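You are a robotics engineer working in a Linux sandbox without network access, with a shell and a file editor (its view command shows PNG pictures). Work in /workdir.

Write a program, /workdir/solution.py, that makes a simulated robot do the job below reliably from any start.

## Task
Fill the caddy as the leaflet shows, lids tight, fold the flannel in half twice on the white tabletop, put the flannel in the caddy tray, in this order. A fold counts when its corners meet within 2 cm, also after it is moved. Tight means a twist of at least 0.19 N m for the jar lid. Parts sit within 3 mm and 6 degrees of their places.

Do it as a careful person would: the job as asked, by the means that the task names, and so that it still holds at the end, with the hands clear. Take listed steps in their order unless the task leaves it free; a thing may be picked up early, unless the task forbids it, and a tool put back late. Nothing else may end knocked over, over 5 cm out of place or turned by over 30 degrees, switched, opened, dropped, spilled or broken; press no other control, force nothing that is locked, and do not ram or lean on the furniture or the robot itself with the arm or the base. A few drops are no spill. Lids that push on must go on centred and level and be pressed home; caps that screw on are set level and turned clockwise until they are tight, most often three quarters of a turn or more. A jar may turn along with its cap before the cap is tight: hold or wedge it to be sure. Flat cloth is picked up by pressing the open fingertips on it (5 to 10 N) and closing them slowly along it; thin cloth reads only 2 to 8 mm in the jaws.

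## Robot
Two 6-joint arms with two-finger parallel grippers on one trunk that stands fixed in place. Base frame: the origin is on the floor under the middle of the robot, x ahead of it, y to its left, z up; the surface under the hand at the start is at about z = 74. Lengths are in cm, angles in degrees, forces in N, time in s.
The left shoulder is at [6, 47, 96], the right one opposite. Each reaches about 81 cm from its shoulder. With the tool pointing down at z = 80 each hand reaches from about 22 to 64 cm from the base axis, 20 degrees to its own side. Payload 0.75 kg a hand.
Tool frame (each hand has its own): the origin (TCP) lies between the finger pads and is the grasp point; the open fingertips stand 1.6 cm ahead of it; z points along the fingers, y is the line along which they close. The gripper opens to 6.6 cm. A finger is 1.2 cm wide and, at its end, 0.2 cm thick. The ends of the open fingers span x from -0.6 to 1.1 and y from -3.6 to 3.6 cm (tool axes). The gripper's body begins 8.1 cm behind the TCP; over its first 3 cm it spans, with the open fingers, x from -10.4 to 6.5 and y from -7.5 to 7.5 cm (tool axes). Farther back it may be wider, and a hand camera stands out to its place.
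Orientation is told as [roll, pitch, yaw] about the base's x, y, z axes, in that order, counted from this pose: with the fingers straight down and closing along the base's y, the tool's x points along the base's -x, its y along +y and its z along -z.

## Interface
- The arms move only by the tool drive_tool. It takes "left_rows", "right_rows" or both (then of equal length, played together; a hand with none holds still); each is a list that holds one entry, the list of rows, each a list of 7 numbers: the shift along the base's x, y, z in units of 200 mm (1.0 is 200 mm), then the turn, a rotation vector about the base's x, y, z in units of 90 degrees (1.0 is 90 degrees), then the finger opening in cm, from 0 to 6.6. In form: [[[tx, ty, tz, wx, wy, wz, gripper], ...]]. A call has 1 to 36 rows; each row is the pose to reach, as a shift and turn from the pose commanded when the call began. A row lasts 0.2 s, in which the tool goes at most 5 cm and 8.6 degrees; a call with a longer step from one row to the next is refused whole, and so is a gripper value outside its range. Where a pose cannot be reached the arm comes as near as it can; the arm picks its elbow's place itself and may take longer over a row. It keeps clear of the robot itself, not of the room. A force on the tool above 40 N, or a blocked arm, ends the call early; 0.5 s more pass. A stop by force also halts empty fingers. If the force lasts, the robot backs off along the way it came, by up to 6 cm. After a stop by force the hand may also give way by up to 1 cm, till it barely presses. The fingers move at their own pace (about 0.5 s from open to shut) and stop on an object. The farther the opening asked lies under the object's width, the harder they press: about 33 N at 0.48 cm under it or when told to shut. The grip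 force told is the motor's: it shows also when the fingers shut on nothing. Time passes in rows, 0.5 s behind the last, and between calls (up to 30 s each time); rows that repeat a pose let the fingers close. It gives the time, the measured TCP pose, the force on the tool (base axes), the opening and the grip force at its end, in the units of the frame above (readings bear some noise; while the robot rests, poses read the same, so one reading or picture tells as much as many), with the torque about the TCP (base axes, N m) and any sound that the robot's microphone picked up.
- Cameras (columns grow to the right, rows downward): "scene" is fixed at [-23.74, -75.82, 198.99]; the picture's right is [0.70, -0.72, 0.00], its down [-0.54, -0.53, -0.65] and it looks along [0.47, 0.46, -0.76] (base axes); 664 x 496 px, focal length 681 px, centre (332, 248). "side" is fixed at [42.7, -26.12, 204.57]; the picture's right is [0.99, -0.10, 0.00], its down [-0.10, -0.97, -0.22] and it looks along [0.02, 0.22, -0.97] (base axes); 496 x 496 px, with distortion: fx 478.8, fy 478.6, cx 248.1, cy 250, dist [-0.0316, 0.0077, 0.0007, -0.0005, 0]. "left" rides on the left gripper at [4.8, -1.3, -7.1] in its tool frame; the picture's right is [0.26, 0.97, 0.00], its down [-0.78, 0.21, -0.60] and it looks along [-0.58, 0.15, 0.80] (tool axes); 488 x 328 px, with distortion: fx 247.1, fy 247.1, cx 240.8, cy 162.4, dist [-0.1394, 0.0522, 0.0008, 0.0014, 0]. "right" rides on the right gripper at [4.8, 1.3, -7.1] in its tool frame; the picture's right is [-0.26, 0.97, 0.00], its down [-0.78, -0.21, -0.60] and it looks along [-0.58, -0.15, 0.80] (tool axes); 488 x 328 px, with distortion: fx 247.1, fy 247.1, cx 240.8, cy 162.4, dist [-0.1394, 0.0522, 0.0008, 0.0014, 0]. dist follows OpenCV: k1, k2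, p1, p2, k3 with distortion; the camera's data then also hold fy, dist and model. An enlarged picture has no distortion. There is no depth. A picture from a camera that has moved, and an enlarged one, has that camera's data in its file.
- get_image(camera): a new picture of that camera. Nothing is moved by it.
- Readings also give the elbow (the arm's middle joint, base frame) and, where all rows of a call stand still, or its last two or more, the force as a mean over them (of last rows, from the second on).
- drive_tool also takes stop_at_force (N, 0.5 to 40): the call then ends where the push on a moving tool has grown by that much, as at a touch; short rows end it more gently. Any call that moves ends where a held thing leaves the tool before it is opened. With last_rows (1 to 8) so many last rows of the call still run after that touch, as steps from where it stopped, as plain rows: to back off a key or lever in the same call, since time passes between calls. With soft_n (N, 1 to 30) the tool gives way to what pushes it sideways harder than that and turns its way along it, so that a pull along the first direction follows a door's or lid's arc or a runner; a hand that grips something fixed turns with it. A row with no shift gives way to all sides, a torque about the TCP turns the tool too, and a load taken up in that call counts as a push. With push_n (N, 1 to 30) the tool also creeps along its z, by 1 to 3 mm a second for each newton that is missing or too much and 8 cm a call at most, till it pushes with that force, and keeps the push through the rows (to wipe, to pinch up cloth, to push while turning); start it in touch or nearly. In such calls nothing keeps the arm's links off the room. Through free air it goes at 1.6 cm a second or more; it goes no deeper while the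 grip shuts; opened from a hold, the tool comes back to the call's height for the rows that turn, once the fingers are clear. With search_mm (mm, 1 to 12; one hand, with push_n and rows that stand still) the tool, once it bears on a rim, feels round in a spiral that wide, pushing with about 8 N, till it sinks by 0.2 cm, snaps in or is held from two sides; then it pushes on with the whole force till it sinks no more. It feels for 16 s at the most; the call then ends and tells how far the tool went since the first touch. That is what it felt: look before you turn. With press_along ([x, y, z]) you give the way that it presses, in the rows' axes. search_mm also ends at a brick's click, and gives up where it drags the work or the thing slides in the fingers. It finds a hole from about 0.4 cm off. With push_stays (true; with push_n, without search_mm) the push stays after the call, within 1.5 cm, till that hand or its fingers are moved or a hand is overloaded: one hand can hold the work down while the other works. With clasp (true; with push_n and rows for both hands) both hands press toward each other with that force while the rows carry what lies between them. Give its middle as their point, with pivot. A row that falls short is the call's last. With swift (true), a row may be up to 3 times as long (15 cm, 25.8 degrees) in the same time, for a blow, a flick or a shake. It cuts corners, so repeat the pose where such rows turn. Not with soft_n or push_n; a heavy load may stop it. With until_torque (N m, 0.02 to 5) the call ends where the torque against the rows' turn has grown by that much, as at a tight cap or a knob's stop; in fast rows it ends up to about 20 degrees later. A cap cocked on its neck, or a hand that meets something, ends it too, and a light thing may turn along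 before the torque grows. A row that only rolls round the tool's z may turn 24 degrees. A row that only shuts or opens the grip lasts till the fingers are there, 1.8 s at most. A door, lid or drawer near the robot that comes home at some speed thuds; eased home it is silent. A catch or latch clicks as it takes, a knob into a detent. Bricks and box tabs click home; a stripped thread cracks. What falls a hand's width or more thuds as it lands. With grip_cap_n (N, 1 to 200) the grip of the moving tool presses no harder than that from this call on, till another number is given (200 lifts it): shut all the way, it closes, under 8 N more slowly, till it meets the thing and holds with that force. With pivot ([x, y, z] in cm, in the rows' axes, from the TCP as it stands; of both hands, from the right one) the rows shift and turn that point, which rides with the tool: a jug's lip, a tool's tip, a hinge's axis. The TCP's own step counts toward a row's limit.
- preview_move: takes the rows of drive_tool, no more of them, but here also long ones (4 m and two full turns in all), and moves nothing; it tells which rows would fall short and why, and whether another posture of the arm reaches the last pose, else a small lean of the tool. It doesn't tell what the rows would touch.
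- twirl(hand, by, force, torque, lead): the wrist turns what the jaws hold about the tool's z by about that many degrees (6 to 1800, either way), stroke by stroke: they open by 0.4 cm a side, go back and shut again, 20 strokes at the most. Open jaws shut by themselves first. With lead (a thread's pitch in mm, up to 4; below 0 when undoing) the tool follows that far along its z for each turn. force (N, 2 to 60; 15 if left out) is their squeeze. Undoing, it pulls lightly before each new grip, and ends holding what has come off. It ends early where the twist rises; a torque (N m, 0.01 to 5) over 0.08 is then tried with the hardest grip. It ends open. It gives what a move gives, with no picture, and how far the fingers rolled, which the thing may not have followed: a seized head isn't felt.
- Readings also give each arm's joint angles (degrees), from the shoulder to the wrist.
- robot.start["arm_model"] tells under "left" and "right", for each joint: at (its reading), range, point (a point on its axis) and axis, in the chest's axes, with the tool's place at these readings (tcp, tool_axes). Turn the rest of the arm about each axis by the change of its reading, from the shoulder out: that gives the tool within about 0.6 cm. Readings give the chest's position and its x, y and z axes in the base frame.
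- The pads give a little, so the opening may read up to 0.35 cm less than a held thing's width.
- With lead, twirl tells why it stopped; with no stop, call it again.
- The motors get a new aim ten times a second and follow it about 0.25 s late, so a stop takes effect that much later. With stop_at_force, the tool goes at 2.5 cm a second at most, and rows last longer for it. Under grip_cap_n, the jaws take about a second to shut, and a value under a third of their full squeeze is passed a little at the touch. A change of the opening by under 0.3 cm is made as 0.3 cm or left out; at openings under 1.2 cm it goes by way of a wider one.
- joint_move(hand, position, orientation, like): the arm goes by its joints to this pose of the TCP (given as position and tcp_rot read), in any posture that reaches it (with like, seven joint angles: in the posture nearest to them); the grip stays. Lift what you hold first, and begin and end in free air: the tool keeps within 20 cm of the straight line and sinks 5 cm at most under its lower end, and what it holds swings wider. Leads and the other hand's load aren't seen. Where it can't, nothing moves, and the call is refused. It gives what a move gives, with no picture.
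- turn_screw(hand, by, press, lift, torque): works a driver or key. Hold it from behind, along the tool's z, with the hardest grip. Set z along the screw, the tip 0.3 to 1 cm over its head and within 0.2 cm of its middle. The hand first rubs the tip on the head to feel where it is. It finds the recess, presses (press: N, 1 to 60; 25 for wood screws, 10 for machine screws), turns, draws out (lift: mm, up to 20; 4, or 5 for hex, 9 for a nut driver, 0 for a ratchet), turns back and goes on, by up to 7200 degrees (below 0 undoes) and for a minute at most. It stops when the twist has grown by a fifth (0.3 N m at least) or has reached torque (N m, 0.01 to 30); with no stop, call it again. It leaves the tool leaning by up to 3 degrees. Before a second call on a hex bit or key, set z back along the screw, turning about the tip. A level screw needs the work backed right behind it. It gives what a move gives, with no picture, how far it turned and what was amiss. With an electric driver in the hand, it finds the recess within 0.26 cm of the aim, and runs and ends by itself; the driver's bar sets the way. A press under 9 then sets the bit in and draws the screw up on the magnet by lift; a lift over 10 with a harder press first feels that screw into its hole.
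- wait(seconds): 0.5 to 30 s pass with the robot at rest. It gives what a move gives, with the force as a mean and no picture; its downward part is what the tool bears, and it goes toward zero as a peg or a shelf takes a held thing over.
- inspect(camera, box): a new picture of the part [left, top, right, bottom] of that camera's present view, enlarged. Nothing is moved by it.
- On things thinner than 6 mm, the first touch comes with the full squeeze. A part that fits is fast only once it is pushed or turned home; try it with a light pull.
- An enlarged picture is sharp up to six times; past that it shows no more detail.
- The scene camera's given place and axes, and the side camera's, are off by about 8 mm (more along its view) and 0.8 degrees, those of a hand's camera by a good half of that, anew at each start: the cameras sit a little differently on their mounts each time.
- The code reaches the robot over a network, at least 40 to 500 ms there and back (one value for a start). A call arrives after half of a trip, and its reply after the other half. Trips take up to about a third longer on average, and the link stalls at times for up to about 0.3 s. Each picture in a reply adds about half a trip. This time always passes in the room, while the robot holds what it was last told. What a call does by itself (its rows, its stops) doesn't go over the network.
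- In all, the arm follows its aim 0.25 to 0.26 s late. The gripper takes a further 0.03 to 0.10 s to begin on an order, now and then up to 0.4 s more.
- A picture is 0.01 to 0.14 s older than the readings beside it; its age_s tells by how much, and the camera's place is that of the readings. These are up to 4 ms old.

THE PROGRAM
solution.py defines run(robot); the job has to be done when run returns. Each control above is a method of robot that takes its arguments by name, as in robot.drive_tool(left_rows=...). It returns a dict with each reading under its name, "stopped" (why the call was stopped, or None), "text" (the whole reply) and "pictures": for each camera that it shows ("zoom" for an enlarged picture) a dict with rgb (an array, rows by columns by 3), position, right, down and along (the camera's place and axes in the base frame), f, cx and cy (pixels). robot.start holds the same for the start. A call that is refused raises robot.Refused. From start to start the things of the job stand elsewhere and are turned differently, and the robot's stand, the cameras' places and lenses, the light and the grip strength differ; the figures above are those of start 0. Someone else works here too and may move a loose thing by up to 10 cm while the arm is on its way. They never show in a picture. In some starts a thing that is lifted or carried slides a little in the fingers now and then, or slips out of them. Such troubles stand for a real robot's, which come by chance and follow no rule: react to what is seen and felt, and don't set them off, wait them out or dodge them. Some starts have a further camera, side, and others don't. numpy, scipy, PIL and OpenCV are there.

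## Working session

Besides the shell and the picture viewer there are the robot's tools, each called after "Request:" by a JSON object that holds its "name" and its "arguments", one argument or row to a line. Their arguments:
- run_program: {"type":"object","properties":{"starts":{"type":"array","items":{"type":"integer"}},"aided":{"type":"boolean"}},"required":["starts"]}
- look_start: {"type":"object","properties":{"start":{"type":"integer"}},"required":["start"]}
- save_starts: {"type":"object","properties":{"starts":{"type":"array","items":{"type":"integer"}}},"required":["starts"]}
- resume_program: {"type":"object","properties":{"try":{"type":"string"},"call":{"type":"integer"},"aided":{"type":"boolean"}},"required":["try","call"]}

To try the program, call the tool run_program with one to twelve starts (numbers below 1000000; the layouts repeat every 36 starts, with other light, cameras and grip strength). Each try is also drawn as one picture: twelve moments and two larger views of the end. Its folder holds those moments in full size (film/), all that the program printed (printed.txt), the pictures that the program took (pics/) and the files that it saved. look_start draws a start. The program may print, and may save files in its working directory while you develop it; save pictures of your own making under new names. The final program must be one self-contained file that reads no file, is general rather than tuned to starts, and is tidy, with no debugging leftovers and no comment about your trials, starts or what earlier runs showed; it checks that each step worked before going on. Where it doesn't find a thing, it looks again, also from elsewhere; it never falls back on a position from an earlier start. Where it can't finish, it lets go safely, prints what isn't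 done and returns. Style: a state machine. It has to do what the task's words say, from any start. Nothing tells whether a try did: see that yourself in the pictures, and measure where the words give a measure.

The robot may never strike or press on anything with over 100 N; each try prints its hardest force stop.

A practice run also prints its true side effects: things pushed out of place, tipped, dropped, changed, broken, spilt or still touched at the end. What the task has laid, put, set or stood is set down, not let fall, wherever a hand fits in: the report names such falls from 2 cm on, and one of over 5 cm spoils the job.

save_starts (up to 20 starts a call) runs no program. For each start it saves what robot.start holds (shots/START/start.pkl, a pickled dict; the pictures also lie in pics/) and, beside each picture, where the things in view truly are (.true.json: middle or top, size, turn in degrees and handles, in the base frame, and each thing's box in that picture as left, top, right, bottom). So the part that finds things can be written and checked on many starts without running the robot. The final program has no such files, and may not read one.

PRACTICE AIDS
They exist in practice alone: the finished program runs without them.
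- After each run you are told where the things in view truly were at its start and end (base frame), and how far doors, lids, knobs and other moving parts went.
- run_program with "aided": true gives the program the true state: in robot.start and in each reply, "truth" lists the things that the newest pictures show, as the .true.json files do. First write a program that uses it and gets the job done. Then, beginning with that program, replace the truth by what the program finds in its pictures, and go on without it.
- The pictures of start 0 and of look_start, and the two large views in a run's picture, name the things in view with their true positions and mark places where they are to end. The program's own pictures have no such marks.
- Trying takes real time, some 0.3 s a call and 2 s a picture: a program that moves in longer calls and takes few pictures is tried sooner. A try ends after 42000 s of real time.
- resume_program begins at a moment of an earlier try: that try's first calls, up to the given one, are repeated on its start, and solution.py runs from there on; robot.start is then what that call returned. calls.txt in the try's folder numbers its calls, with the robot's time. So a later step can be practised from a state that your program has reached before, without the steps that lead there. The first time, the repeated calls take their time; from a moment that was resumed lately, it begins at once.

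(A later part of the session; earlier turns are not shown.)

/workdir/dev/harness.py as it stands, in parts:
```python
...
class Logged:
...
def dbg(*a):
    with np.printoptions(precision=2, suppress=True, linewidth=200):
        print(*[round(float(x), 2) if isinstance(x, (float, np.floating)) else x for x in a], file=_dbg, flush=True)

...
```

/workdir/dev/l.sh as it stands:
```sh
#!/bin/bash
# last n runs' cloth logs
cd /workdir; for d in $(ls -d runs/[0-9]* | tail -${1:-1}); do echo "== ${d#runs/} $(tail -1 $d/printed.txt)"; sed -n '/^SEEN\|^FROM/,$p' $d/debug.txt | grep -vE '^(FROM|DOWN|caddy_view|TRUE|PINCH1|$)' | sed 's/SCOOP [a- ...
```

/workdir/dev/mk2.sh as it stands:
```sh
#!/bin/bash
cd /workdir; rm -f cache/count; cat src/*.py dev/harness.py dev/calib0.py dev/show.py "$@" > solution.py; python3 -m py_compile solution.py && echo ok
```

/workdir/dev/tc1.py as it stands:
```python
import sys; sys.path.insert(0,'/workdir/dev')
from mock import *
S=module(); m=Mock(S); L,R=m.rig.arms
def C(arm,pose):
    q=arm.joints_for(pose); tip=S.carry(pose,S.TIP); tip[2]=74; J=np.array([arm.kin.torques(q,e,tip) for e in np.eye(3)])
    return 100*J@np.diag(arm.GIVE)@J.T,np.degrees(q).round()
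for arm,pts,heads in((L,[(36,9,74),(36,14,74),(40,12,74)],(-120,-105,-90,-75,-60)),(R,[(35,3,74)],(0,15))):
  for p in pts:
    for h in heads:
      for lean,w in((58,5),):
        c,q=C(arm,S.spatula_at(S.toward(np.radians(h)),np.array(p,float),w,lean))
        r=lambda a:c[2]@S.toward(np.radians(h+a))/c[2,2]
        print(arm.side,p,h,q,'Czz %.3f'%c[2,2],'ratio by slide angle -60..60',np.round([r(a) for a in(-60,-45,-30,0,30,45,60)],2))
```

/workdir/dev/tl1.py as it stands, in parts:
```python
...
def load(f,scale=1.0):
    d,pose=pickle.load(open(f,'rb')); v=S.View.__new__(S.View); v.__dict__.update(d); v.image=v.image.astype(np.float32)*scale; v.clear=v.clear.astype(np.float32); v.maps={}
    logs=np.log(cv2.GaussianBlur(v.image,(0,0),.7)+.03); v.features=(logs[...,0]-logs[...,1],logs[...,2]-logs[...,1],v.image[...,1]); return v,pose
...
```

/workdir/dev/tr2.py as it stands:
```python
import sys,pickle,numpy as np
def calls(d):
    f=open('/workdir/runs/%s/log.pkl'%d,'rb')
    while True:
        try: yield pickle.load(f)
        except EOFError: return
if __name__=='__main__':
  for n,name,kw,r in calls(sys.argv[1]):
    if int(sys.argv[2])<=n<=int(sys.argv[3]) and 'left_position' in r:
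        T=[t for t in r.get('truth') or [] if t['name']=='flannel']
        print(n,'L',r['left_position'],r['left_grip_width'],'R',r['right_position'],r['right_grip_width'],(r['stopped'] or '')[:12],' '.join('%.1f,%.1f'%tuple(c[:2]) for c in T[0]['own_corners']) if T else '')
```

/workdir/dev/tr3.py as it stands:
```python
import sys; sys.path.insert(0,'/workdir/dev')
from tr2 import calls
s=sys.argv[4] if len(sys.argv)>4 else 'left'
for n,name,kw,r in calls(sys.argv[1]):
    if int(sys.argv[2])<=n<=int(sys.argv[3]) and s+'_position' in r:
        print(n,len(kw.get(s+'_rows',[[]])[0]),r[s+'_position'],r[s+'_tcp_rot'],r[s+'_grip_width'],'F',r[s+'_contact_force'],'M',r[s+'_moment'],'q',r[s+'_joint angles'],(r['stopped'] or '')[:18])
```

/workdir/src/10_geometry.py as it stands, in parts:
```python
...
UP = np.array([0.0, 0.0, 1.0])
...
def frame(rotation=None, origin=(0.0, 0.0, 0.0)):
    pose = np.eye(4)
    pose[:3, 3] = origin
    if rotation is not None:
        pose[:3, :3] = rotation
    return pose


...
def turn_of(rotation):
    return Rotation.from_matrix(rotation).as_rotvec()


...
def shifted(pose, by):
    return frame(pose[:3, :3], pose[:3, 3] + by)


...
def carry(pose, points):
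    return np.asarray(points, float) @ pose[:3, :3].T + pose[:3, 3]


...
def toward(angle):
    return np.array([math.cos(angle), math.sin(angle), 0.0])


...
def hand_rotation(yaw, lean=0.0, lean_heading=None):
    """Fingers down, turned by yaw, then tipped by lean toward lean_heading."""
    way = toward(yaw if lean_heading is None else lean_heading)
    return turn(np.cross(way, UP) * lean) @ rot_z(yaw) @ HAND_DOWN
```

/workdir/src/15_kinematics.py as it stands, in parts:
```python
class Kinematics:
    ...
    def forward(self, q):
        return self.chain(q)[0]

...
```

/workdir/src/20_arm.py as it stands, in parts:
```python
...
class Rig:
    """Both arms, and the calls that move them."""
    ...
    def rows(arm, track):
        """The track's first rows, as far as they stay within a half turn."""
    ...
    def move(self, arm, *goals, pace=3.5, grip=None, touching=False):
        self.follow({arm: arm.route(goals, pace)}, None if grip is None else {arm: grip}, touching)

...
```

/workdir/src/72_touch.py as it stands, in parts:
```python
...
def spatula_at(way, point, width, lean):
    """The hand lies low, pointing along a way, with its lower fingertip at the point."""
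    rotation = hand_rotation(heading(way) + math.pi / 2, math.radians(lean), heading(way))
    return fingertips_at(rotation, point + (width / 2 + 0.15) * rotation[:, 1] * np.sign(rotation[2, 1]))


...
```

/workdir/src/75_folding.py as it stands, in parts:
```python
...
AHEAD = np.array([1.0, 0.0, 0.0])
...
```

```bash
cd /workdir && python3 dev/tc1.py; grep -n "TRAY" src/35_caddy.py; cat dev/harness.py | head -80; dev/l.sh 4
```

```text
left (36, 9, 74) -120 [-31.  49.  93. -70.  65.  47.] Czz 0.079 ratio by slide angle -60..60 [-0.28 -0.16 -0.03  0.22  0.41  0.47  0.49]
left (36, 9, 74) -105 [-32.  44. 105. -86.  54.  53.] Czz 0.081 ratio by slide angle -60..60 [-0.19 -0.05  0.09  0.34  0.5   0.53  0.53]
left (36, 9, 74) -90 [ -35.   41.  114. -108.   47.   62.] Czz 0.086 ratio by slide angle -60..60 [-0.06  0.09  0.24  0.48  0.58  0.58  0.54]
left (36, 9, 74) -75 [ -40.   38.  122. -134.   43.   73.] Czz 0.092 ratio by slide angle -60..60 [0.09 0.25 0.4  0.59 0.63 0.59 0.5 ]
left (36, 9, 74) -60 [ -47.   37.  126. -164.   41.   84.] Czz 0.097 ratio by slide angle -60..60 [0.25 0.4  0.53 0.66 0.62 0.54 0.41]
left (36, 14, 74) -120 [-26.  46. 100. -67.  66.  52.] Czz 0.068 ratio by slide angle -60..60 [-0.29 -0.18 -0.05  0.21  0.41  0.47  0.5 ]
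left (36, 14, 74) -105 [-26.  42. 111. -83.  57.  58.] Czz 0.070 ratio by slide angle -60..60 [-0.22 -0.08  0.06  0.33  0.51  0.55  0.55]
left (36, 14, 74) -90 [ -28.   39.  121. -104.   50.   66.] Czz 0.074 ratio by slide angle -60..60 [-0.11  0.05  0.21  0.47  0.61  0.61  0.58]
left (36, 14, 74) -75 [ -33.   36.  128. -129.   47.   76.] Czz 0.079 ratio by slide angle -60..60 [0.03 0.21 0.37 0.6  0.68 0.64 0.57]
left (36, 14, 74) -60 [ -40.   35.  133. -157.   47.   85.] Czz 0.084 ratio by slide angle -60..60 [0.21 0.38 0.52 0.69 0.68 0.6  0.48]
left (40, 12, 74) -120 [-26.  51.  87. -65.  69.  45.] Czz 0.080 ratio by slide angle -60..60 [-0.3  -0.19 -0.07  0.17  0.37  0.44  0.47]
left (40, 12, 74) -105 [-26.  46. 100. -79.  58.  49.] Czz 0.081 ratio by slide angle -60..60 [-0.23 -0.1   0.03  0.29  0.46  0.51  0.52]
left (40, 12, 74) -90 [-28.  42. 110. -98.  49.  57.] Czz 0.085 ratio by slide angle -60..60 [-0.12  0.03  0.18  0.42  0.55  0.56  0.53]
left (40, 12, 74) -75 [ -32.   39.  118. -123.   43.   68.] Czz 0.091 ratio by slide angle -60..60 [0.03 0.19 0.33 0.55 0.62 0.59 0.52]
left (40, 12, 74) -60 [ -39.   38.  124. -152.   41.   80.] Czz 0.097 ratio by slide angle -60..60 [0.19 0.35 0.48 0.64 0.63 0.56 0.45]
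right (35, 3, 74) 0 [ 76.  58.  73. -71.  60.  31.] Czz 0.110 ratio by slide angle -60..60 [-0.21 -0.1   0.01  0.24  0.4   0.44  0.45]
right (35, 3, 74) 15 [ 74.  52.  86. -87.  47.  38.] Czz 0.112 ratio by slide angle -60..60 [-0.11  0.01  0.13  0.34  0.46  0.47  0.45]
9:TRAY_MIDDLE = np.array([0.0, 4.6])
10:TRAY_HALF = 9.36
42:    rim, normals = rectangle(TRAY_HALF, 28 * dense)
43:    hollows = [(TRAY_MIDDLE, rim, -normals, "light", lambda d: np.abs(d).max(1) < TRAY_HALF - 0.15)]
86:        off_tray = np.abs(local - TRAY_MIDDLE).max(-1) - TRAY_HALF
90:        on_deck = local[..., 1] < TRAY_MIDDLE[1] - TRAY_HALF
# ---- development harness (never part of the final program) ----
import pickle as _pk, time as _tm, os as _os
class Logged:
    def __init__(self, robot):
        self._r = robot; self.start = robot.start; self.Refused = robot.Refused
        self.n = 0; self.truth = {}
        self._f = open('log.pkl', 'wb')
        self._put('start', {}, robot.start)
    def _put(self, name, kw, r):
        d = {k: v for k, v in r.items() if k != 'pictures'}
        d['pictures'] = {c: {k: v for k, v in p.items() if k != 'rgb'} for c, p in r.get('pictures', {}).items()}
        for t in r.get('truth') or []: self.truth[t['name']] = t
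        _pk.dump((self.n, name, kw, d), self._f); self._f.flush()
    def __getattr__(self, name):
        fn = getattr(self._r, name)
        def call(**kw):
            self.n += 1
            try: r = fn(**kw)
            except self.Refused as e:
                self._put(name, kw, {'refused': str(e)}); raise
            self._put(name, kw, r)
            return r
        return call
_dbg = open('debug.txt', 'w')
def dbg(*a):
    with np.printoptions(precision=2, suppress=True, linewidth=200):
        print(*[round(float(x), 2) if isinstance(x, (float, np.floating)) else x for x in a], file=_dbg, flush=True)

def run(robot):
    import traceback
    try: main(robot)
    except Exception: dbg('CRASH',traceback.format_exc()[-700:])
== 106_start8 done
SEEN 3 2 [44.4 2.7 15.7] [15.4 13.9 14.5 14.9] [1. 0.8 0.8 1. ] true spread 1.12 x [-0.4 0.2 0.1 0. ] y [-0.2 0.3 -0.2 0.1]
 | scoop 0.86 pushed 1.8 2.5 2.3 2.4
TROUBLE 12 stow the fingers do not hold the flannel as meant 
SEEN 22 2 [46.9 3.4 16.2] [15.3 14.3 14.2 14.7] [1. 0.6 0.4 1. ] true spread 1.14 x [-0.5 0.3 0.1 0.1] y [-0.2 0.2 -0.2 0.2]
 | scoop 0.32 pushed 0.5 1.2 1.2 1.2 | hang 10.5 true 10.0 11.1 11.4 11.4TRAY [-1. 0.] (-1, 10, 0)
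TRAY [-1. 0.] (-1, 10, 0) | tray SPREAD 1.02 along 5.9 6.5 6.2 5.9 side 7.5 7.1 7.8 7.8 z 1.7
SEEN 43 2 [45. -25.1 -84.6] [14.3 14.6 14.6 14.6] [1. 1. 1. 1.] true spread 1.02 x [-0.2 0.3 0.1 -0.2] y [0. 0.5 -0.2 -0.3]
== 107_start7 done
SEEN 3 2 [42.4 4.2 8. ] [15.2 14.7 14.5 14.6] [1. 0.6 0.6 1. ] true spread 0.93 x [0.2 0.2 0.1 -0.4] y [-0.1 0.2 -0.1 0.1]
 | scoop 0.34 pushed 2.2 2.5 2.3 1.8 | hang 10.5 true 12.2 13.0 16.0 15.2TRAY [-1. -0.] (-1, 10, 0)
TRAY [-1. -0.] (-1, 10, 0) | tray SPREAD 2.76 along 8.6 8.8 10.5 9.2 side 7.6 7.4 6.8 7.1 z 3.7
SEEN 24 2 [51. -24.3 -8.1] [14.4 16.4 15.6 15.7] [1. 0.9 1. 1. ] true spread 2.76 x [1.2 -0. -0.7 -0.5] y [0.5 0.1 -0.4 -0.2]
DRAG [50.96 -24.34 -8.06] [46.44 -23.89 -7.35] [(-25, 0, 1.0)]
SEEN 36 2 [46.3 -24. -8.7] [14.6 16. 15.2 14.8] [1. 0.9 0.9 1. ] true spread 3.56 x [-1.4 -1.1 0.6 1.9] y [-0.5 -0.3 0.2 0.7]
== 108_start10 not done: 
SEEN 5 1 [48.5 4.6 -88.7] [29.5 14.9 29.8 14.7] [0.9 1. 0.9 0.4] true gaps [0.4 0.5]
F2JAM left 0.0
 | grip 0.00 Q 0.5 -1.0
TROUBLE 14 fold_twice the fingers do not hold the flannel as meant 
SEEN 26 1 [48.6 4.2 -87.5] [29.8 14.8 29.2 14.8] [1. 1. 1. 1.] true gaps [0.4 0.4]
F2JAM left 0.0
 | grip 0.00 Q 0.4 -0.8
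TROUBLE 35 fold_twice the fingers do not hold the flannel as meant 
== 109_start6 not done: 
SEEN 5 1 [48.8 5.3 -90.6] [29.9 14.9 29.5 14.8] [0.9 1. 0.8 0.4] true gaps [0.5 0.5]
F2JAM left 0.0
 | grip 0.00 Q 0.4 -0.8
TROUBLE 14 fold_twice the fingers do not hold the flannel as meant 
SEEN 26 1 [48.8 5. -88.5] [30. 14.8 29.4 14.9] [1. 1. 1. 1.] true gaps [0.5 0.6]
F2JAM left 0.0
 | grip 0.16 Q 0.5 -2.0 | ramp 0.16 Q 0.2 -1.6 | clamp 0.20 Q-tip -2.3 -4.5 1.1 d 0.0 -0.1 0.4 | back E 50.0 -1.6 | seen err -0.5 -0.2 yaw 10 | laid Q-tip 1.2 -4.0 2.6 Emoved 0.6 0.5 | end SPREAD 2.68 Q-E 0.1 -2.2 0.3 Emoved 0.9 0.6
SEEN 59 2 [42.9 4. 10.7] [15.1 12.6 17.2 16.3] [1. 0.5 0.4 0.7] true spread 2.68 x [-0.6 0.3 0.2 0.1] y [-1.3 -0.9 1. 1.2]
SEEN 63 2 [42.9 4. 10.6] [15.1 12. 17.9 16.8] [1. 1. 0.4 0.8] true spread 2.68 x [-0.6 0.3 0.2 0.1] y [-1.3 -0.9 1. 1.2]
TROUBLE 69 stow a hand is out of reach 
SEEN 77 2 [42.8 4. 10.4] [15. 12.8 17.4 16. ] [1. 0.6 0.4 0.8] true spread 2.68 x [-0.6 0.3 0.2 0.1] y [-1.3 -0.9 1. 1.2]
TROUBLE 83 stow a hand is out of reach 
```

```bash
cd /workdir && python3 dev/tr3.py 109_start6 62 70 right | cut -c1-220; grep -n "out of reach" -r runs/109_start6/calls.txt | head; sed -n 60,72p runs/109_start6/calls.txt | cut -c1-200; grep -n "def counter" -A8 dev/*.py | head -12
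```

```text
62 0 [28.61, -50.75, 101.57] [-1.1, -1.2, -7.4] 5.99 F [3.2, -0.1, 1.3] M [0.02, -0.1, 0.0] q [-8.4, -24.9, 0.0, 122.9, -1.1, 80.8, -0.8] 
64 0 [28.59, -50.76, 101.58] [-1.2, -1.2, -7.4] 5.99 F [3.2, -0.4, 0.4] M [0.07, -0.1, 0.01] q [-8.4, -24.9, 0.0, 122.9, -1.2, 80.9, -0.8] 
65 24 [38.88, 3.22, 90.71] [-25.4, -0.8, 99.7] 4.99 F [-5.4, -12.6, -1.4] M [0.25, 0.07, 0.09] q [63.2, 43.0, 0.0, 56.8, -21.8, 65.5, -29.7] 
67 13 [34.07, 2.77, 78.12] [-57.4, -0.3, 100.2] 4.99 F [-1.9, -7.1, 4.1] M [0.1, 0.21, 0.06] q [76.1, 51.0, 0.0, 84.4, -80.3, 51.2, 35.2] 
68 3 [33.95, 2.94, 77.42] [-57.5, -0.2, 100.3] 4.99 F [-1.7, -9.5, 4.9] M [0.05, 0.17, 0.13] q [76.4, 52.2, 0.0, 83.6, -80.5, 51.4, 35.6] 
69 6 [33.82, 2.99, 77.02] [-57.4, -0.4, 100.1] 4.99 F [-0.7, -9.4, 4.9] M [-0.08, -0.13, 0.03] q [76.5, 52.8, 0.0, 83.2, -80.5, 51.4, 36.1] 
60 101.0 s drive_tool
61 105.3 s drive_tool
62 109.2 s drive_tool
63 109.6 s get_image
64 113.8 s drive_tool
65 114.2 s inspect
66 115.7 s drive_tool
67 117.0 s drive_tool
68 118.5 s drive_tool
69 120.7 s drive_tool
70 122.2 s drive_tool
71 123.7 s drive_tool
72 124.1 s get_image
dev/calib0.py:11:def counter():
dev/calib0.py-12-    f='/workdir/cache/count'; import fcntl
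dev/calib0.py-13-    with open(f,'a+') as h:
dev/calib0.py-14-        fcntl.flock(h,fcntl.LOCK_EX); h.seek(0); n=len(h.read()); h.write('x')
dev/calib0.py-15-    return n
dev/calib0.py-16-def resumed_job(raw,run):
dev/calib0.py-17-    robot=Logged(raw); now=robot.start; robot.start=_pk.load(open('/workdir/runs/%s/log.pkl'%run,'rb'))[3]
dev/calib0.py-18-    for c,p in robot.start['pictures'].items(): p['rgb']=cv2.imread('/workdir/runs/%s/pics/000_%s.png'%(run,c))[:,:,::-1]
dev/calib0.py-19-    job=Job(robot); cached_calibration(robot,job.rig,job.eyes,job.scout); job.calibrated=True
```

```bash
cd /workdir && python3 - <<'E'
import pickle
f=open('runs/109_start6/log.pkl','rb')
try:
    while True:
        k,name,kw,e=pickle.load(f)
        if k in (69,): print(k,name,e['text'][:900]); print(kw)
except EOFError: pass
E
python3 - <<'E'
import pickle
e=pickle.load(open('/workdir/runs/102_start6/log.pkl','rb'))[3]
print(e['arm_model']['right']['range'])
E
```

```text
69 drive_tool t: 995.5
left_position: [30.06, 41.96, 101.79]
left_tcp_rot: [-0.2, -0.3, -14.9]
left_contact_force: [3.6, -0.9, 0.5]
left_moment: [-0.06, -0.15, -0.01]
left_grip_width: 2.03
left_grasp_force: 0.1
left_joint angles: [11.7, -21.0, 0.0, 119.4, 0.2, 81.4, -3.3]
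left_elbow: [0.91, 48.01, 126.12]
right_position: [33.82, 2.99, 77.02]
right_tcp_rot: [-57.4, -0.4, 100.1]
right_contact_force: [-0.7, -9.4, 4.9]
right_moment: [-0.08, -0.13, 0.03]
right_grip_width: 4.99
right_grasp_force: 0.1
right_joint angles: [76.5, 52.8, 0.0, 83.2, -80.5, 51.4, 36.1]
right_elbow: [12.41, -20.3, 109.4]
right hand out of reach, approached as far as the arm can: row 4 (row 4: the arm would meet the robot's body; short by 0.4 cm and 0.0 degrees)
right joints allow a turn about the tool's z of: [140.0, 0.0]
chest position: [-0.01, 0.01, 96.01]
chest axes: [[1.0, 0.0, 0.0], [0.0, 1.0, 0.0], [0.0, 0.0, 1.0]]
{'right_rows': [[[-0.00029614539190987444, 0.0013629337274699172, -0.010536289089124296, 0.00231571635290283, 0.0007962494863173609, -0.00010091198937588495, 5.0], [-0.002357052537662341, 0.002875169346076789, -0.021383319840614944, 0.002225030033783693, 0.0024231404595992196, 0.0004950175343616059, 5.0], [-0.004423866076331606, 0.0043825479135879645, -0.03223091369569815, 0.0021503414375480113, 0.004055795804971517, 0.001078010941998448, 5.0], [-0.005744851372629612, 0.004660501408157258, -0.042288677259566754, 0.0017567824211658306, 0.005019068617553079, 0.0009234033534930962, 5.0], [-0.00785098299306739, 0.0006557587365122908, -0.05306073807229339, -0.00014355276476406498, 0.006926959144310785, 0.0007778194919588025, 5.0], [-0.009970047274553551, -0.003388731811290913, -0.06381018948294966, -0.002042521703121189, 0.008833779212762396, 0.0006266341118604049, 5.0]]]}
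[[-175.0, 175.0], [-104.0, 70.0], [0.0, 0.0], [2.0, 178.0], [-175.0, 175.0], [-105.0, 126.0], [-175.0, 175.0]]
```

```bash
cd /workdir && cat src/50_bench.py src/55_scout.py
```

```text
# ---------------------------------------------------------------- what stands where

# Where each part's foot belongs, in the caddy's frame.
SEATS = {part: np.array([*HOLES[hole][:2], HOLE_FLOOR + rise]) for part, hole, rise in (
    (JAR, "jar", 0.0), (SIEVE, "jar", 0.4), (LID, "jar", 4.5), (BOTTLE, "bottle", 0.0),
    (CAP, "bottle", 7.7), (LOUPE, "loupe", 0.0), (BRUSH, "brush", 0.0))}

# The gripper's rail, bracket, camera and wrist as boxes (tool axes): lowest and highest x, half width, back and front z.
HAND_BOXES = ((-3.5, 3.5, 7.5, -12.0, -8.1), (-10.4, 0.0, 3.5, -14.0, -8.1), (2.5, 6.8, 3.7, -11.0, -6.0),
              (-4.0, 4.0, 4.0, -24.0, -8.1))
HAND_CORNERS = np.array([(x, side * y, z) for x, y, z in ((-10.4, 4, -8.1), (-10.4, 3, -14), (6.8, 4, -6),
                                                         (-3, 7.5, -8.1), (3, 7.5, -8.1), (0, 4, 1.6)) for side in (-1, 1)])
HAND_SKIN = np.array([point for low, high, half, back, front in HAND_BOXES for point in itertools.product(
    np.linspace(low, high, 4), np.linspace(-half, half, 5), np.linspace(back, front, 4))])
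PLATFORM_EDGE, PLATFORM_TOP = 18.5, 84.0


def hand_gap(points, width):
    """How far the hand, open that wide, stays from points given in its own frame."""
    x, y, z = points[:, 0], np.abs(points[:, 1]), points[:, 2]
    low, high, thick = (np.interp(-z, -FINGER[:, 0], FINGER[:, k]) for k in (1, 2, 3))
    boxes = ((low, high, width / 2 + thick, -8.1, FINGER[0, 0]), *HAND_BOXES)
    return min(np.max([a - x, x - b, y - half, back - z, z - front], axis=0).min(initial=9.0)
               for a, b, half, back, front in boxes)


class Bench:
    """The parts' places, and a map of where the tabletop is bare or covered by the flannel."""

    STEP = 0.4

    def __init__(self, eyes):
        self.eyes = eyes
        self.loose = {}
        self.seated = []
        self.grid = table_grid(self.STEP)
        self.bare = np.zeros(self.grid.shape[:2], bool)
        self.cloth = np.zeros(self.grid.shape[:2], bool)
        self.sharpness = np.zeros(self.grid.shape[:2])
        self.far = np.array([58.0, 62.0])

    def seat(self, part):
        return carry(self.eyes.caddy, SEATS[part])

    def standing(self, but=()):
        """Each known part with the place of its foot."""
        places = {**self.loose, **{part: self.seat(part) for part in self.seated}}
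        return {part: place for part, place in places.items() if part not in but}

    def hide_parts(self, view, but=()):
        for part, place in self.standing(but).items():
            view.hide(part.outline + place)

    def obstacles(self, but=(), caddy=True):
        rim = with_height(rectangle(CADDY_HALF, 30)[0], CADDY_TOP if caddy else -9.0)
        return np.vstack([carry(self.eyes.caddy, rim)]
                         + [part.skin + place for part, place in self.standing(but).items()])

    def room_gap(self, pose):
        """How far the hand stays inside the space above the things, and clear of the robot's platform."""
        x, y, z = carry(pose, HAND_CORNERS).T
        return min((self.far[0] + 0.3 * (z - TABLE_Z) - x).min() + 1.0, (self.far[1] - y).min() + 1.0,
                   np.maximum(x - PLATFORM_EDGE, z - PLATFORM_TOP).min())

    def chart(self, view):
        """Enter what a picture shows of the tabletop, where it shows it best."""
        uv = view.project(self.grid)
        sight = self.grid - view.eye
        sharpness = ((sample(view.clear, uv) > 0.99) * (unit(sight) @ view.pose[:3, 2] > 0.6)
                     * np.abs(sight[..., 2]) / length(sight) ** 2)
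        better = sharpness > self.sharpness
        self.bare[better] = sample(view.material("table"), uv)[better] > 0.5
        self.cloth[better] = sample(view.material("purple"), uv)[better] > 0.5
        self.sharpness[better] = sharpness[better]

    def detect(self, view, part):
        """The best fit of a loose, upright part anywhere in the picture, or None."""
        fits = []
        for place in [p for p in colour_blobs(view, part)
                      if self.may_stand_at(p) and angle_between(view.eye - p, UP) < 52][:5]:
            fit = fit_standing(view, part, at_height(place, TABLE_Z), 1.0 + part.top / 5)
            if convinces(fit, part) and self.may_stand_at(fit.pose[:3, 3]):
                fits.append(fit)
        return max(fits, key=merit, default=None)

    def may_stand_at(self, place):
        in_caddy = np.all(np.abs(carry(inverse(self.eyes.caddy), place)[:2]) < CADDY_HALF)
        return 18.0 < place[0] < 72.0 and -45.0 < place[1] < 68.0 and not in_caddy

    def put(self, part, place):
        self.loose[part] = at_height(place, TABLE_Z)
        self.far = np.maximum(self.far, place[:2] + [part.radius + 2.0, 8.0])

    def free_spots(self, part):
        """Places where the part could stand within both hands' reach, the handiest first."""
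        size = 2 * math.ceil((part.radius + 0.6) / self.STEP) + 1
        disc = cv2.getStructuringElement(cv2.MORPH_ELLIPSE, (size, size))
        bare = cv2.morphologyEx(self.bare.astype(np.uint8), cv2.MORPH_CLOSE, np.ones((3, 3), np.uint8))
        on_bare, on_top = (cv2.erode(mask, disc)[::3, ::3] > 0 for mask in (bare, bare | self.cloth))
        spots = self.grid[::3, ::3]
        reach = np.max([length((spots - arm.kin.shoulder)[..., :2]) for arm in self.eyes.rig.arms], axis=0)
        cost = np.maximum(reach, 54.0) + 0.05 * reach + 12.0 * ~on_bare + np.maximum(26.0 - spots[..., 0], 0)
        for other, place in self.standing([part]).items():
            cost += 3.0 * np.maximum(5.0 + other.radius + part.radius / 2 - length((spots - place)[..., :2]), 0)
        off_caddy = (np.abs(carry(inverse(self.eyes.caddy), spots)[..., :2]) - CADDY_HALF).max(-1)
        usable = on_top & (reach < 64.0) & (off_caddy > part.radius + 2.5)
        return spots[usable][np.argsort(cost[usable])]
# ---------------------------------------------------------------- looking for things

class Scout:
    """Moves the cameras about to calibrate the arms and to find caddy and parts."""

    TRAVEL_Z = TABLE_Z + 14.5

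    def __init__(self, rig, eyes, bench):
        self.rig, self.eyes, self.bench = rig, eyes, bench

    def travel(self, arm, goal, level=TRAVEL_Z, grip=None, pace=4.0):
        """Go to a pose, passing over the things with the TCP no lower than that level."""
        ends = [arm.drawn_in(shifted(pose, max(level - pose[2, 3], 0) * UP)) for pose in (arm.pose, goal)]
        goals = ends[:1] * bool(arm.place[2] < level - 0.5) + ends[1:] + [goal] * bool(goal[2, 3] < level)
        self.rig.move(arm, *goals, pace=pace, grip=grip)

    def park(self, arm):
        """Take a hand out of the other one's way."""
        place = np.array([30.0, 42.0, 102.0] if arm is self.rig.left else [28.0, -50.0, 102.0])
        if length(arm.place - place) > 3 and arm.place[1] * np.sign(place[1]) < 32:
            self.travel(arm, frame(hand_rotation(arm.bearing(place)), place), pace=4.5)

    def hover(self, arm, x, y, height):
        """Bring the camera as near above a point of the table as the arm gets; False if it cannot."""
        yaw = math.radians(-15 if arm is self.rig.left else 15)
        target = np.array([x, y, TABLE_Z])
        for lean in np.radians([0, 10, 20, 30, 40]):
            pose = aim_camera(arm, hand_rotation(yaw, lean, arm.bearing(target)), target, height + 8.0, 0.36)
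            if arm.reaches(pose, 36) and self.bench.room_gap(pose) > 0:
                if abs(y) < 25 or y * arm.kin.shoulder[1] < 0:
                    self.park(self.rig.other(arm))
                self.travel(arm, pose, pace=4.5)
                return True
        return False

    def overlook(self, arm, x, y, height=28.0):
        return self.eyes.look(arm.side) if self.hover(arm, x, y, height) else None

    def update(self, view, best):
        """Enter the parts that the picture shows better than best ({part: merit}) tells."""
        for part in PARTS:
            fit = None if part in self.bench.seated else self.bench.detect(view, part)
            if fit and merit(fit) > best.get(part, 0):
                best[part] = merit(fit)
                self.bench.put(part, fit.pose[:3, 3])

    def survey(self, wanted=PARTS):
        """Look over the table until the wanted parts are found, and chart it anew."""
        left, right = self.rig.arms
        self.bench.sharpness[:] = 0
        best = {}
        lookouts = [(right, 27, -5), (right, 42, -5), (left, 27, 18), (left, 30, 42), (left, 41, 36), (left, 53, 33),
                    (left, 50, 50), (left, 36, 54), (left, 24, 34), (left, 48, 18), (left, 60, 42), (right, 28, -25),
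                    (right, 54, -15)]
        for count, (arm, x, y) in enumerate(lookouts):
            if count >= 6 and all(part in best for part in wanted):
                break
            view = self.overlook(arm, x, y)
            if view:
                self.bench.chart(view)
                self.update(view, best)
                dbg('survey', arm.side, x, y, {p.name: round(m, 1) for p, m in best.items()})  #dbg
        missing = [part.name for part in wanted if part not in best]
        if missing:
            raise Trouble("not found: " + ", ".join(missing))

    def locate(self, arm, part):
        """Look from above where the part was last seen; failing that, everywhere."""
        best = {}
        view = self.overlook(arm, *self.bench.loose[part][:2], 20.0) if part in self.bench.loose else None
        if view:
            self.update(view, best)
        if part not in best:
            self.survey([part])

    def caddy_view(self, view, doubt):
        """The fit of the caddy near its last known stand, or None."""
        self.bench.hide_parts(view)
        fit = sight_caddy(view, self.eyes.caddy, doubt)
        dbg('caddy_view', doubt, fit.support, fit.count, fit.values, fit.spread)  #dbg
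        tilt = angle_between(fit.pose[:3, 2], UP)
        return fit if fit.support > 0.6 and fit.count > 35 and tilt < 3 + doubt else None

    def find_caddy(self, look=None):
        """Search for the caddy anywhere on the right hand's side of the table."""
        arm, last = self.rig.right, self.eyes.caddy
        near = [] if last is None else [tuple(last[:2, 3])]
        for x, y in near + [(42, -28), (50, -22), (36, -36), (52, -36), (34, -18)]:
            if not self.hover(arm, x, y, 32.0):
                continue
            view = look() if look else self.eyes.look(arm.side)
            score, self.eyes.caddy = search_caddy(view)
            fit = self.caddy_view(view, 4.0)
            dbg('find_caddy', x, y, score, table_values(self.eyes.caddy))  #dbg
            if fit and fit.count > 90:
                self.eyes.caddy = table_pose(*table_values(fit.pose))
                return
            self.eyes.caddy = last
        raise Trouble("the caddy is not in sight")

    def calibrate(self):
        """Show the caddy to each hand's camera from many sides, and fit the arms to the pictures."""
        self.eyes.sightings = []
        self.find_caddy()
        for arm in (self.rig.right, self.rig.left):
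            self.park(self.rig.other(arm))
            seen, misfit = 0, 0.0
            for pose in calibration_poses(arm, self.eyes.caddy, 8):
                self.rig.move(arm, pose, pace=4.5)
                view = self.eyes.look(arm.side, carry(self.eyes.caddy, 2 * UP), 26.0 if seen < 2 else 21.0)
                fit = sight_caddy(view, self.eyes.caddy, 9.0 if seen < 2 else 5.0)
                if fit.support > 0.6 and fit.count > 60:
                    self.eyes.note(arm, view, fit)
                    seen, misfit = seen + 1, self.eyes.adjust()
                dbg('calib', arm.side, arm.place, fit.support, fit.count, misfit, table_values(self.eyes.caddy))  #dbg
            if seen < 6 or misfit > 6:
                raise Trouble("the pictures of the caddy do not agree")
```

```bash
cd /workdir && cat > dev/exp76.py <<'E'
def main(raw):
    robot=Logged(raw); rig=Rig(robot); R=rig.right
    dbg('hand',R.kin.hand)
    rig.move(rig.left,frame(hand_rotation(0.0),[30,42,102.]))
    rig.move(R,spatula_at(AHEAD,np.array([42,0,95.]),5,24))
    def ok(pose):
        base=R.kin.forward(R.q+R.lag); rows=[]
        for p in (shifted(pose,12*UP+4*AHEAD),pose):
            rows.append([float(v) for v in (*(p[:3,3]-base[:3,3])/20,*np.degrees(turn_of(p[:3,:3]@base[:3,:3].T))/90,5.0)])
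        t=robot.preview_move(right_rows=[rows])['text']; return t
    first=True
    for w,lean in((5,58),(6.6,54),(6.6,48)):
      for h in (0,15):
        out=[]
        for y in (-8,-2,3,8,13):
            lo,hi=26.,38.
            for _ in range(6):
                x=(lo+hi)/2; t=ok(spatula_at(toward(math.radians(h)),np.array([x,y,73.6]),w,lean))
                if first: dbg(t[:400]); first='short' not in t
                if 'body' in t: lo=x
                else: hi=x
            p=spatula_at(toward(math.radians(h)),np.array([hi,y,73.6]),w,lean); out.append((y,round(hi,1),carry(p,[0,0,-R.kin.hand]).round(1).tolist()))
        dbg(w,lean,h,out)
E
dev/mk2.sh dev/exp76.py
```

```text
ok
```

Request:
{"name": "run_program", "arguments": {
  "starts": [6,7],
  "aided": true
}}

```text
start 6: the program ran to its end; ended at 77 s after 182 calls; force stops 0; side effects: none; picture: runs/110_start6/film.png
truly, at the start (base frame, cm): caddy middle [42.5, -29.1, 75.5], turned -158.0 degrees; soaking jar middle [27.5, -2.1, 76.8], turned 59.0 degrees; ring sieve middle [37.2, 32.2, 76.3], turned 65.0 degrees; silver wash bottle middle [30.6, 27.2, 78.5], turned -51.0 degrees; eye loupe middle [57.7, 35.3, 76.2], turned 28.0 degrees; ring brush middle [27.8, 36.9, 78.5], turned -74.0 degrees; jar lid middle [34.7, 47.0, 74.7], turned -92.0 degrees; bottle cap middle [46.4, 26.8, 75.0], turned 111.0 degrees; flannel middle [49.7, 6.1, 74.2], its own corners [[33.7, 19.2, 74.1], [36.1, -9.3, 74.3], [65.7, -7.1, 74.1], [63.4, 21.5, 74.1]], 97% lying open; white tabletop top [56.2, 7.5, 74.0], turned -90.0 degrees; caddy tray top [44.2, -33.4, 74.8], turned -158.0 degrees
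truly, at the end (base frame, cm): caddy middle [42.5, -29.1, 75.5], turned -158.0 degrees; soaking jar middle [27.5, -2.1, 76.8], turned 59.0 degrees; ring sieve middle [37.2, 32.2, 76.3], turned 65.0 degrees; silver wash bottle middle [30.6, 27.2, 78.5], turned -51.0 degrees; eye loupe middle [57.7, 35.3, 76.2], turned 28.0 degrees; ring brush middle [27.8, 36.9, 78.5], turned -74.0 degrees; jar lid middle [34.7, 47.0, 74.7], turned -92.0 degrees; bottle cap middle [46.4, 26.8, 75.0], turned 111.0 degrees; flannel middle [49.7, 6.1, 74.2], its own corners [[33.7, 19.2, 74.1], [36.1, -9.3, 74.3], [65.7, -7.1, 74.1], [63.4, 21.5, 74.1]], 97% lying open; white tabletop top [56.2, 7.5, 74.0], turned -90.0 degrees; caddy tray top [44.2, -33.4, 74.8], turned -158.0 degrees; leaflet middle [76.6, -12.1, 87.3], turned -93.0 degrees

start 7: the program ran to its end; ended at 22 s after 182 calls; force stops 0; side effects: none; picture: runs/110_start7/film.png
truly, at the start (base frame, cm): caddy middle [45.3, -28.9, 75.5], turned -8.0 degrees; soaking jar middle [57.2, 28.4, 76.8], turned -20.0 degrees; ring sieve middle [40.3, 46.4, 76.3], turned 124.0 degrees; silver wash bottle middle [48.5, 54.2, 78.5], turned 147.0 degrees; eye loupe middle [35.8, 21.9, 76.2], turned -58.0 degrees; ring brush middle [29.2, 34.6, 78.5], turned -107.0 degrees; jar lid middle [43.2, 29.1, 74.7], turned 175.0 degrees; bottle cap middle [31.4, 28.0, 75.0], turned 62.0 degrees; flannel middle [49.9, 5.5, 74.2], its own corners [[34.3, 19.0, 74.1], [35.9, -9.5, 74.3], [65.5, -8.1, 74.1], [64.0, 20.5, 74.1]], 96% lying open; white tabletop top [56.2, 7.5, 74.0], turned -90.0 degrees; caddy tray top [45.9, -24.3, 74.8], turned -8.0 degrees
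truly, at the end (base frame, cm): caddy middle [45.3, -28.9, 75.5], turned -8.0 degrees; soaking jar middle [57.2, 28.4, 76.8], turned -20.0 degrees; ring sieve middle [40.3, 46.4, 76.3], turned 124.0 degrees; silver wash bottle middle [48.5, 54.2, 78.5], turned 147.0 degrees; eye loupe middle [35.8, 21.9, 76.2], turned -58.0 degrees; ring brush middle [29.2, 34.6, 78.5], turned -107.0 degrees; jar lid middle [43.2, 29.1, 74.7], turned 175.0 degrees; bottle cap middle [31.4, 28.0, 75.0], turned 62.0 degrees; flannel middle [49.9, 5.5, 74.2], its own corners [[34.3, 19.0, 74.1], [35.9, -9.5, 74.3], [65.5, -8.1, 74.1], [64.0, 20.5, 74.1]], 96% lying open; white tabletop top [56.2, 7.5, 74.0], turned -90.0 degrees; caddy tray top [45.9, -24.3, 74.8], turned -8.0 degrees; leaflet middle [76.6, -2.5, 87.3], turned -86.0 degrees
```

```bash
cd /workdir && cat runs/110_start6/debug.txt; tail -6 runs/110_start7/debug.txt
```

```text
hand 19.97
right hand would fall short: row 2 (row 2: the arm would meet the robot's body; short by 2.6 cm and 0.0 degrees; no clear posture reaches the last pose from here; it does with the tool turned by [-6.0, 11.0, -9.0] degrees about the base axes)
5 58 0 [(-8, 34.8, [17.9, -8.0, 87.3]), (-2, 34.8, [17.9, -2.0, 87.3]), (3, 34.8, [17.9, 3.0, 87.3]), (8, 34.6, [17.7, 8.0, 87.3]), (13, 26.2, [9.3, 13.0, 87.3])]
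5 58 15 [(-8, 33.5, [17.2, -12.4, 87.3]), (-2, 34.1, [17.7, -6.4, 87.3]), (3, 34.2, [17.9, -1.4, 87.3]), (8, 34.4, [18.1, 3.6, 87.3]), (13, 34.2, [17.9, 8.6, 87.3])]
6.6 54 0 [(-8, 32.2, [16.8, -8.0, 89.1]), (-2, 32.2, [16.8, -2.0, 89.1]), (3, 32.0, [16.6, 3.0, 89.1]), (8, 31.4, [16.0, 8.0, 89.1]), (13, 26.2, [10.8, 13.0, 89.1])]
6.6 54 15 [(-8, 31.4, [16.5, -12.0, 89.1]), (-2, 31.8, [16.9, -6.0, 89.1]), (3, 31.8, [16.9, -1.0, 89.1]), (8, 31.6, [16.7, 4.0, 89.1]), (13, 31.1, [16.2, 9.0, 89.1])]
6.6 48 0 [(-8, 28.8, [15.1, -8.0, 90.6]), (-2, 29.0, [15.3, -2.0, 90.6]), (3, 29.0, [15.3, 3.0, 90.6]), (8, 28.8, [15.1, 8.0, 90.6]), (13, 26.2, [12.5, 13.0, 90.6])]
6.6 48 15 [(-8, 29.4, [16.1, -11.6, 90.6]), (-2, 29.4, [16.1, -5.6, 90.6]), (3, 29.4, [16.1, -0.6, 90.6]), (8, 29.4, [16.1, 4.4, 90.6]), (13, 29.4, [16.1, 9.4, 90.6])]
5 58 0 [(-8, 34.8, [17.9, -8.0, 87.3]), (-2, 35.0, [18.1, -2.0, 87.3]), (3, 35.0, [18.1, 3.0, 87.3]), (8, 34.8, [17.9, 8.0, 87.3]), (13, 26.2, [9.3, 13.0, 87.3])]
5 58 15 [(-8, 33.7, [17.4, -12.4, 87.3]), (-2, 34.1, [17.7, -6.4, 87.3]), (3, 34.2, [17.9, -1.4, 87.3]), (8, 34.4, [18.1, 3.6, 87.3]), (13, 34.2, [17.9, 8.6, 87.3])]
6.6 54 0 [(-8, 32.2, [16.8, -8.0, 89.1]), (-2, 32.2, [16.8, -2.0, 89.1]), (3, 32.0, [16.6, 3.0, 89.1]), (8, 31.4, [16.0, 8.0, 89.1]), (13, 26.2, [10.8, 13.0, 89.1])]
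6.6 54 15 [(-8, 31.4, [16.5, -12.0, 89.1]), (-2, 31.8, [16.9, -6.0, 89.1]), (3, 31.8, [16.9, -1.0, 89.1]), (8, 31.6, [16.7, 4.0, 89.1]), (13, 31.1, [16.2, 9.0, 89.1])]
6.6 48 0 [(-8, 28.8, [15.1, -8.0, 90.6]), (-2, 29.0, [15.3, -2.0, 90.6]), (3, 29.0, [15.3, 3.0, 90.6]), (8, 28.8, [15.1, 8.0, 90.6]), (13, 26.2, [12.5, 13.0, 90.6])]
6.6 48 15 [(-8, 29.4, [16.1, -11.6, 90.6]), (-2, 29.4, [16.1, -5.6, 90.6]), (3, 29.4, [16.1, -0.6, 90.6]), (8, 29.4, [16.1, 4.4, 90.6]), (13, 29.4, [16.1, 9.4, 90.6])]
```

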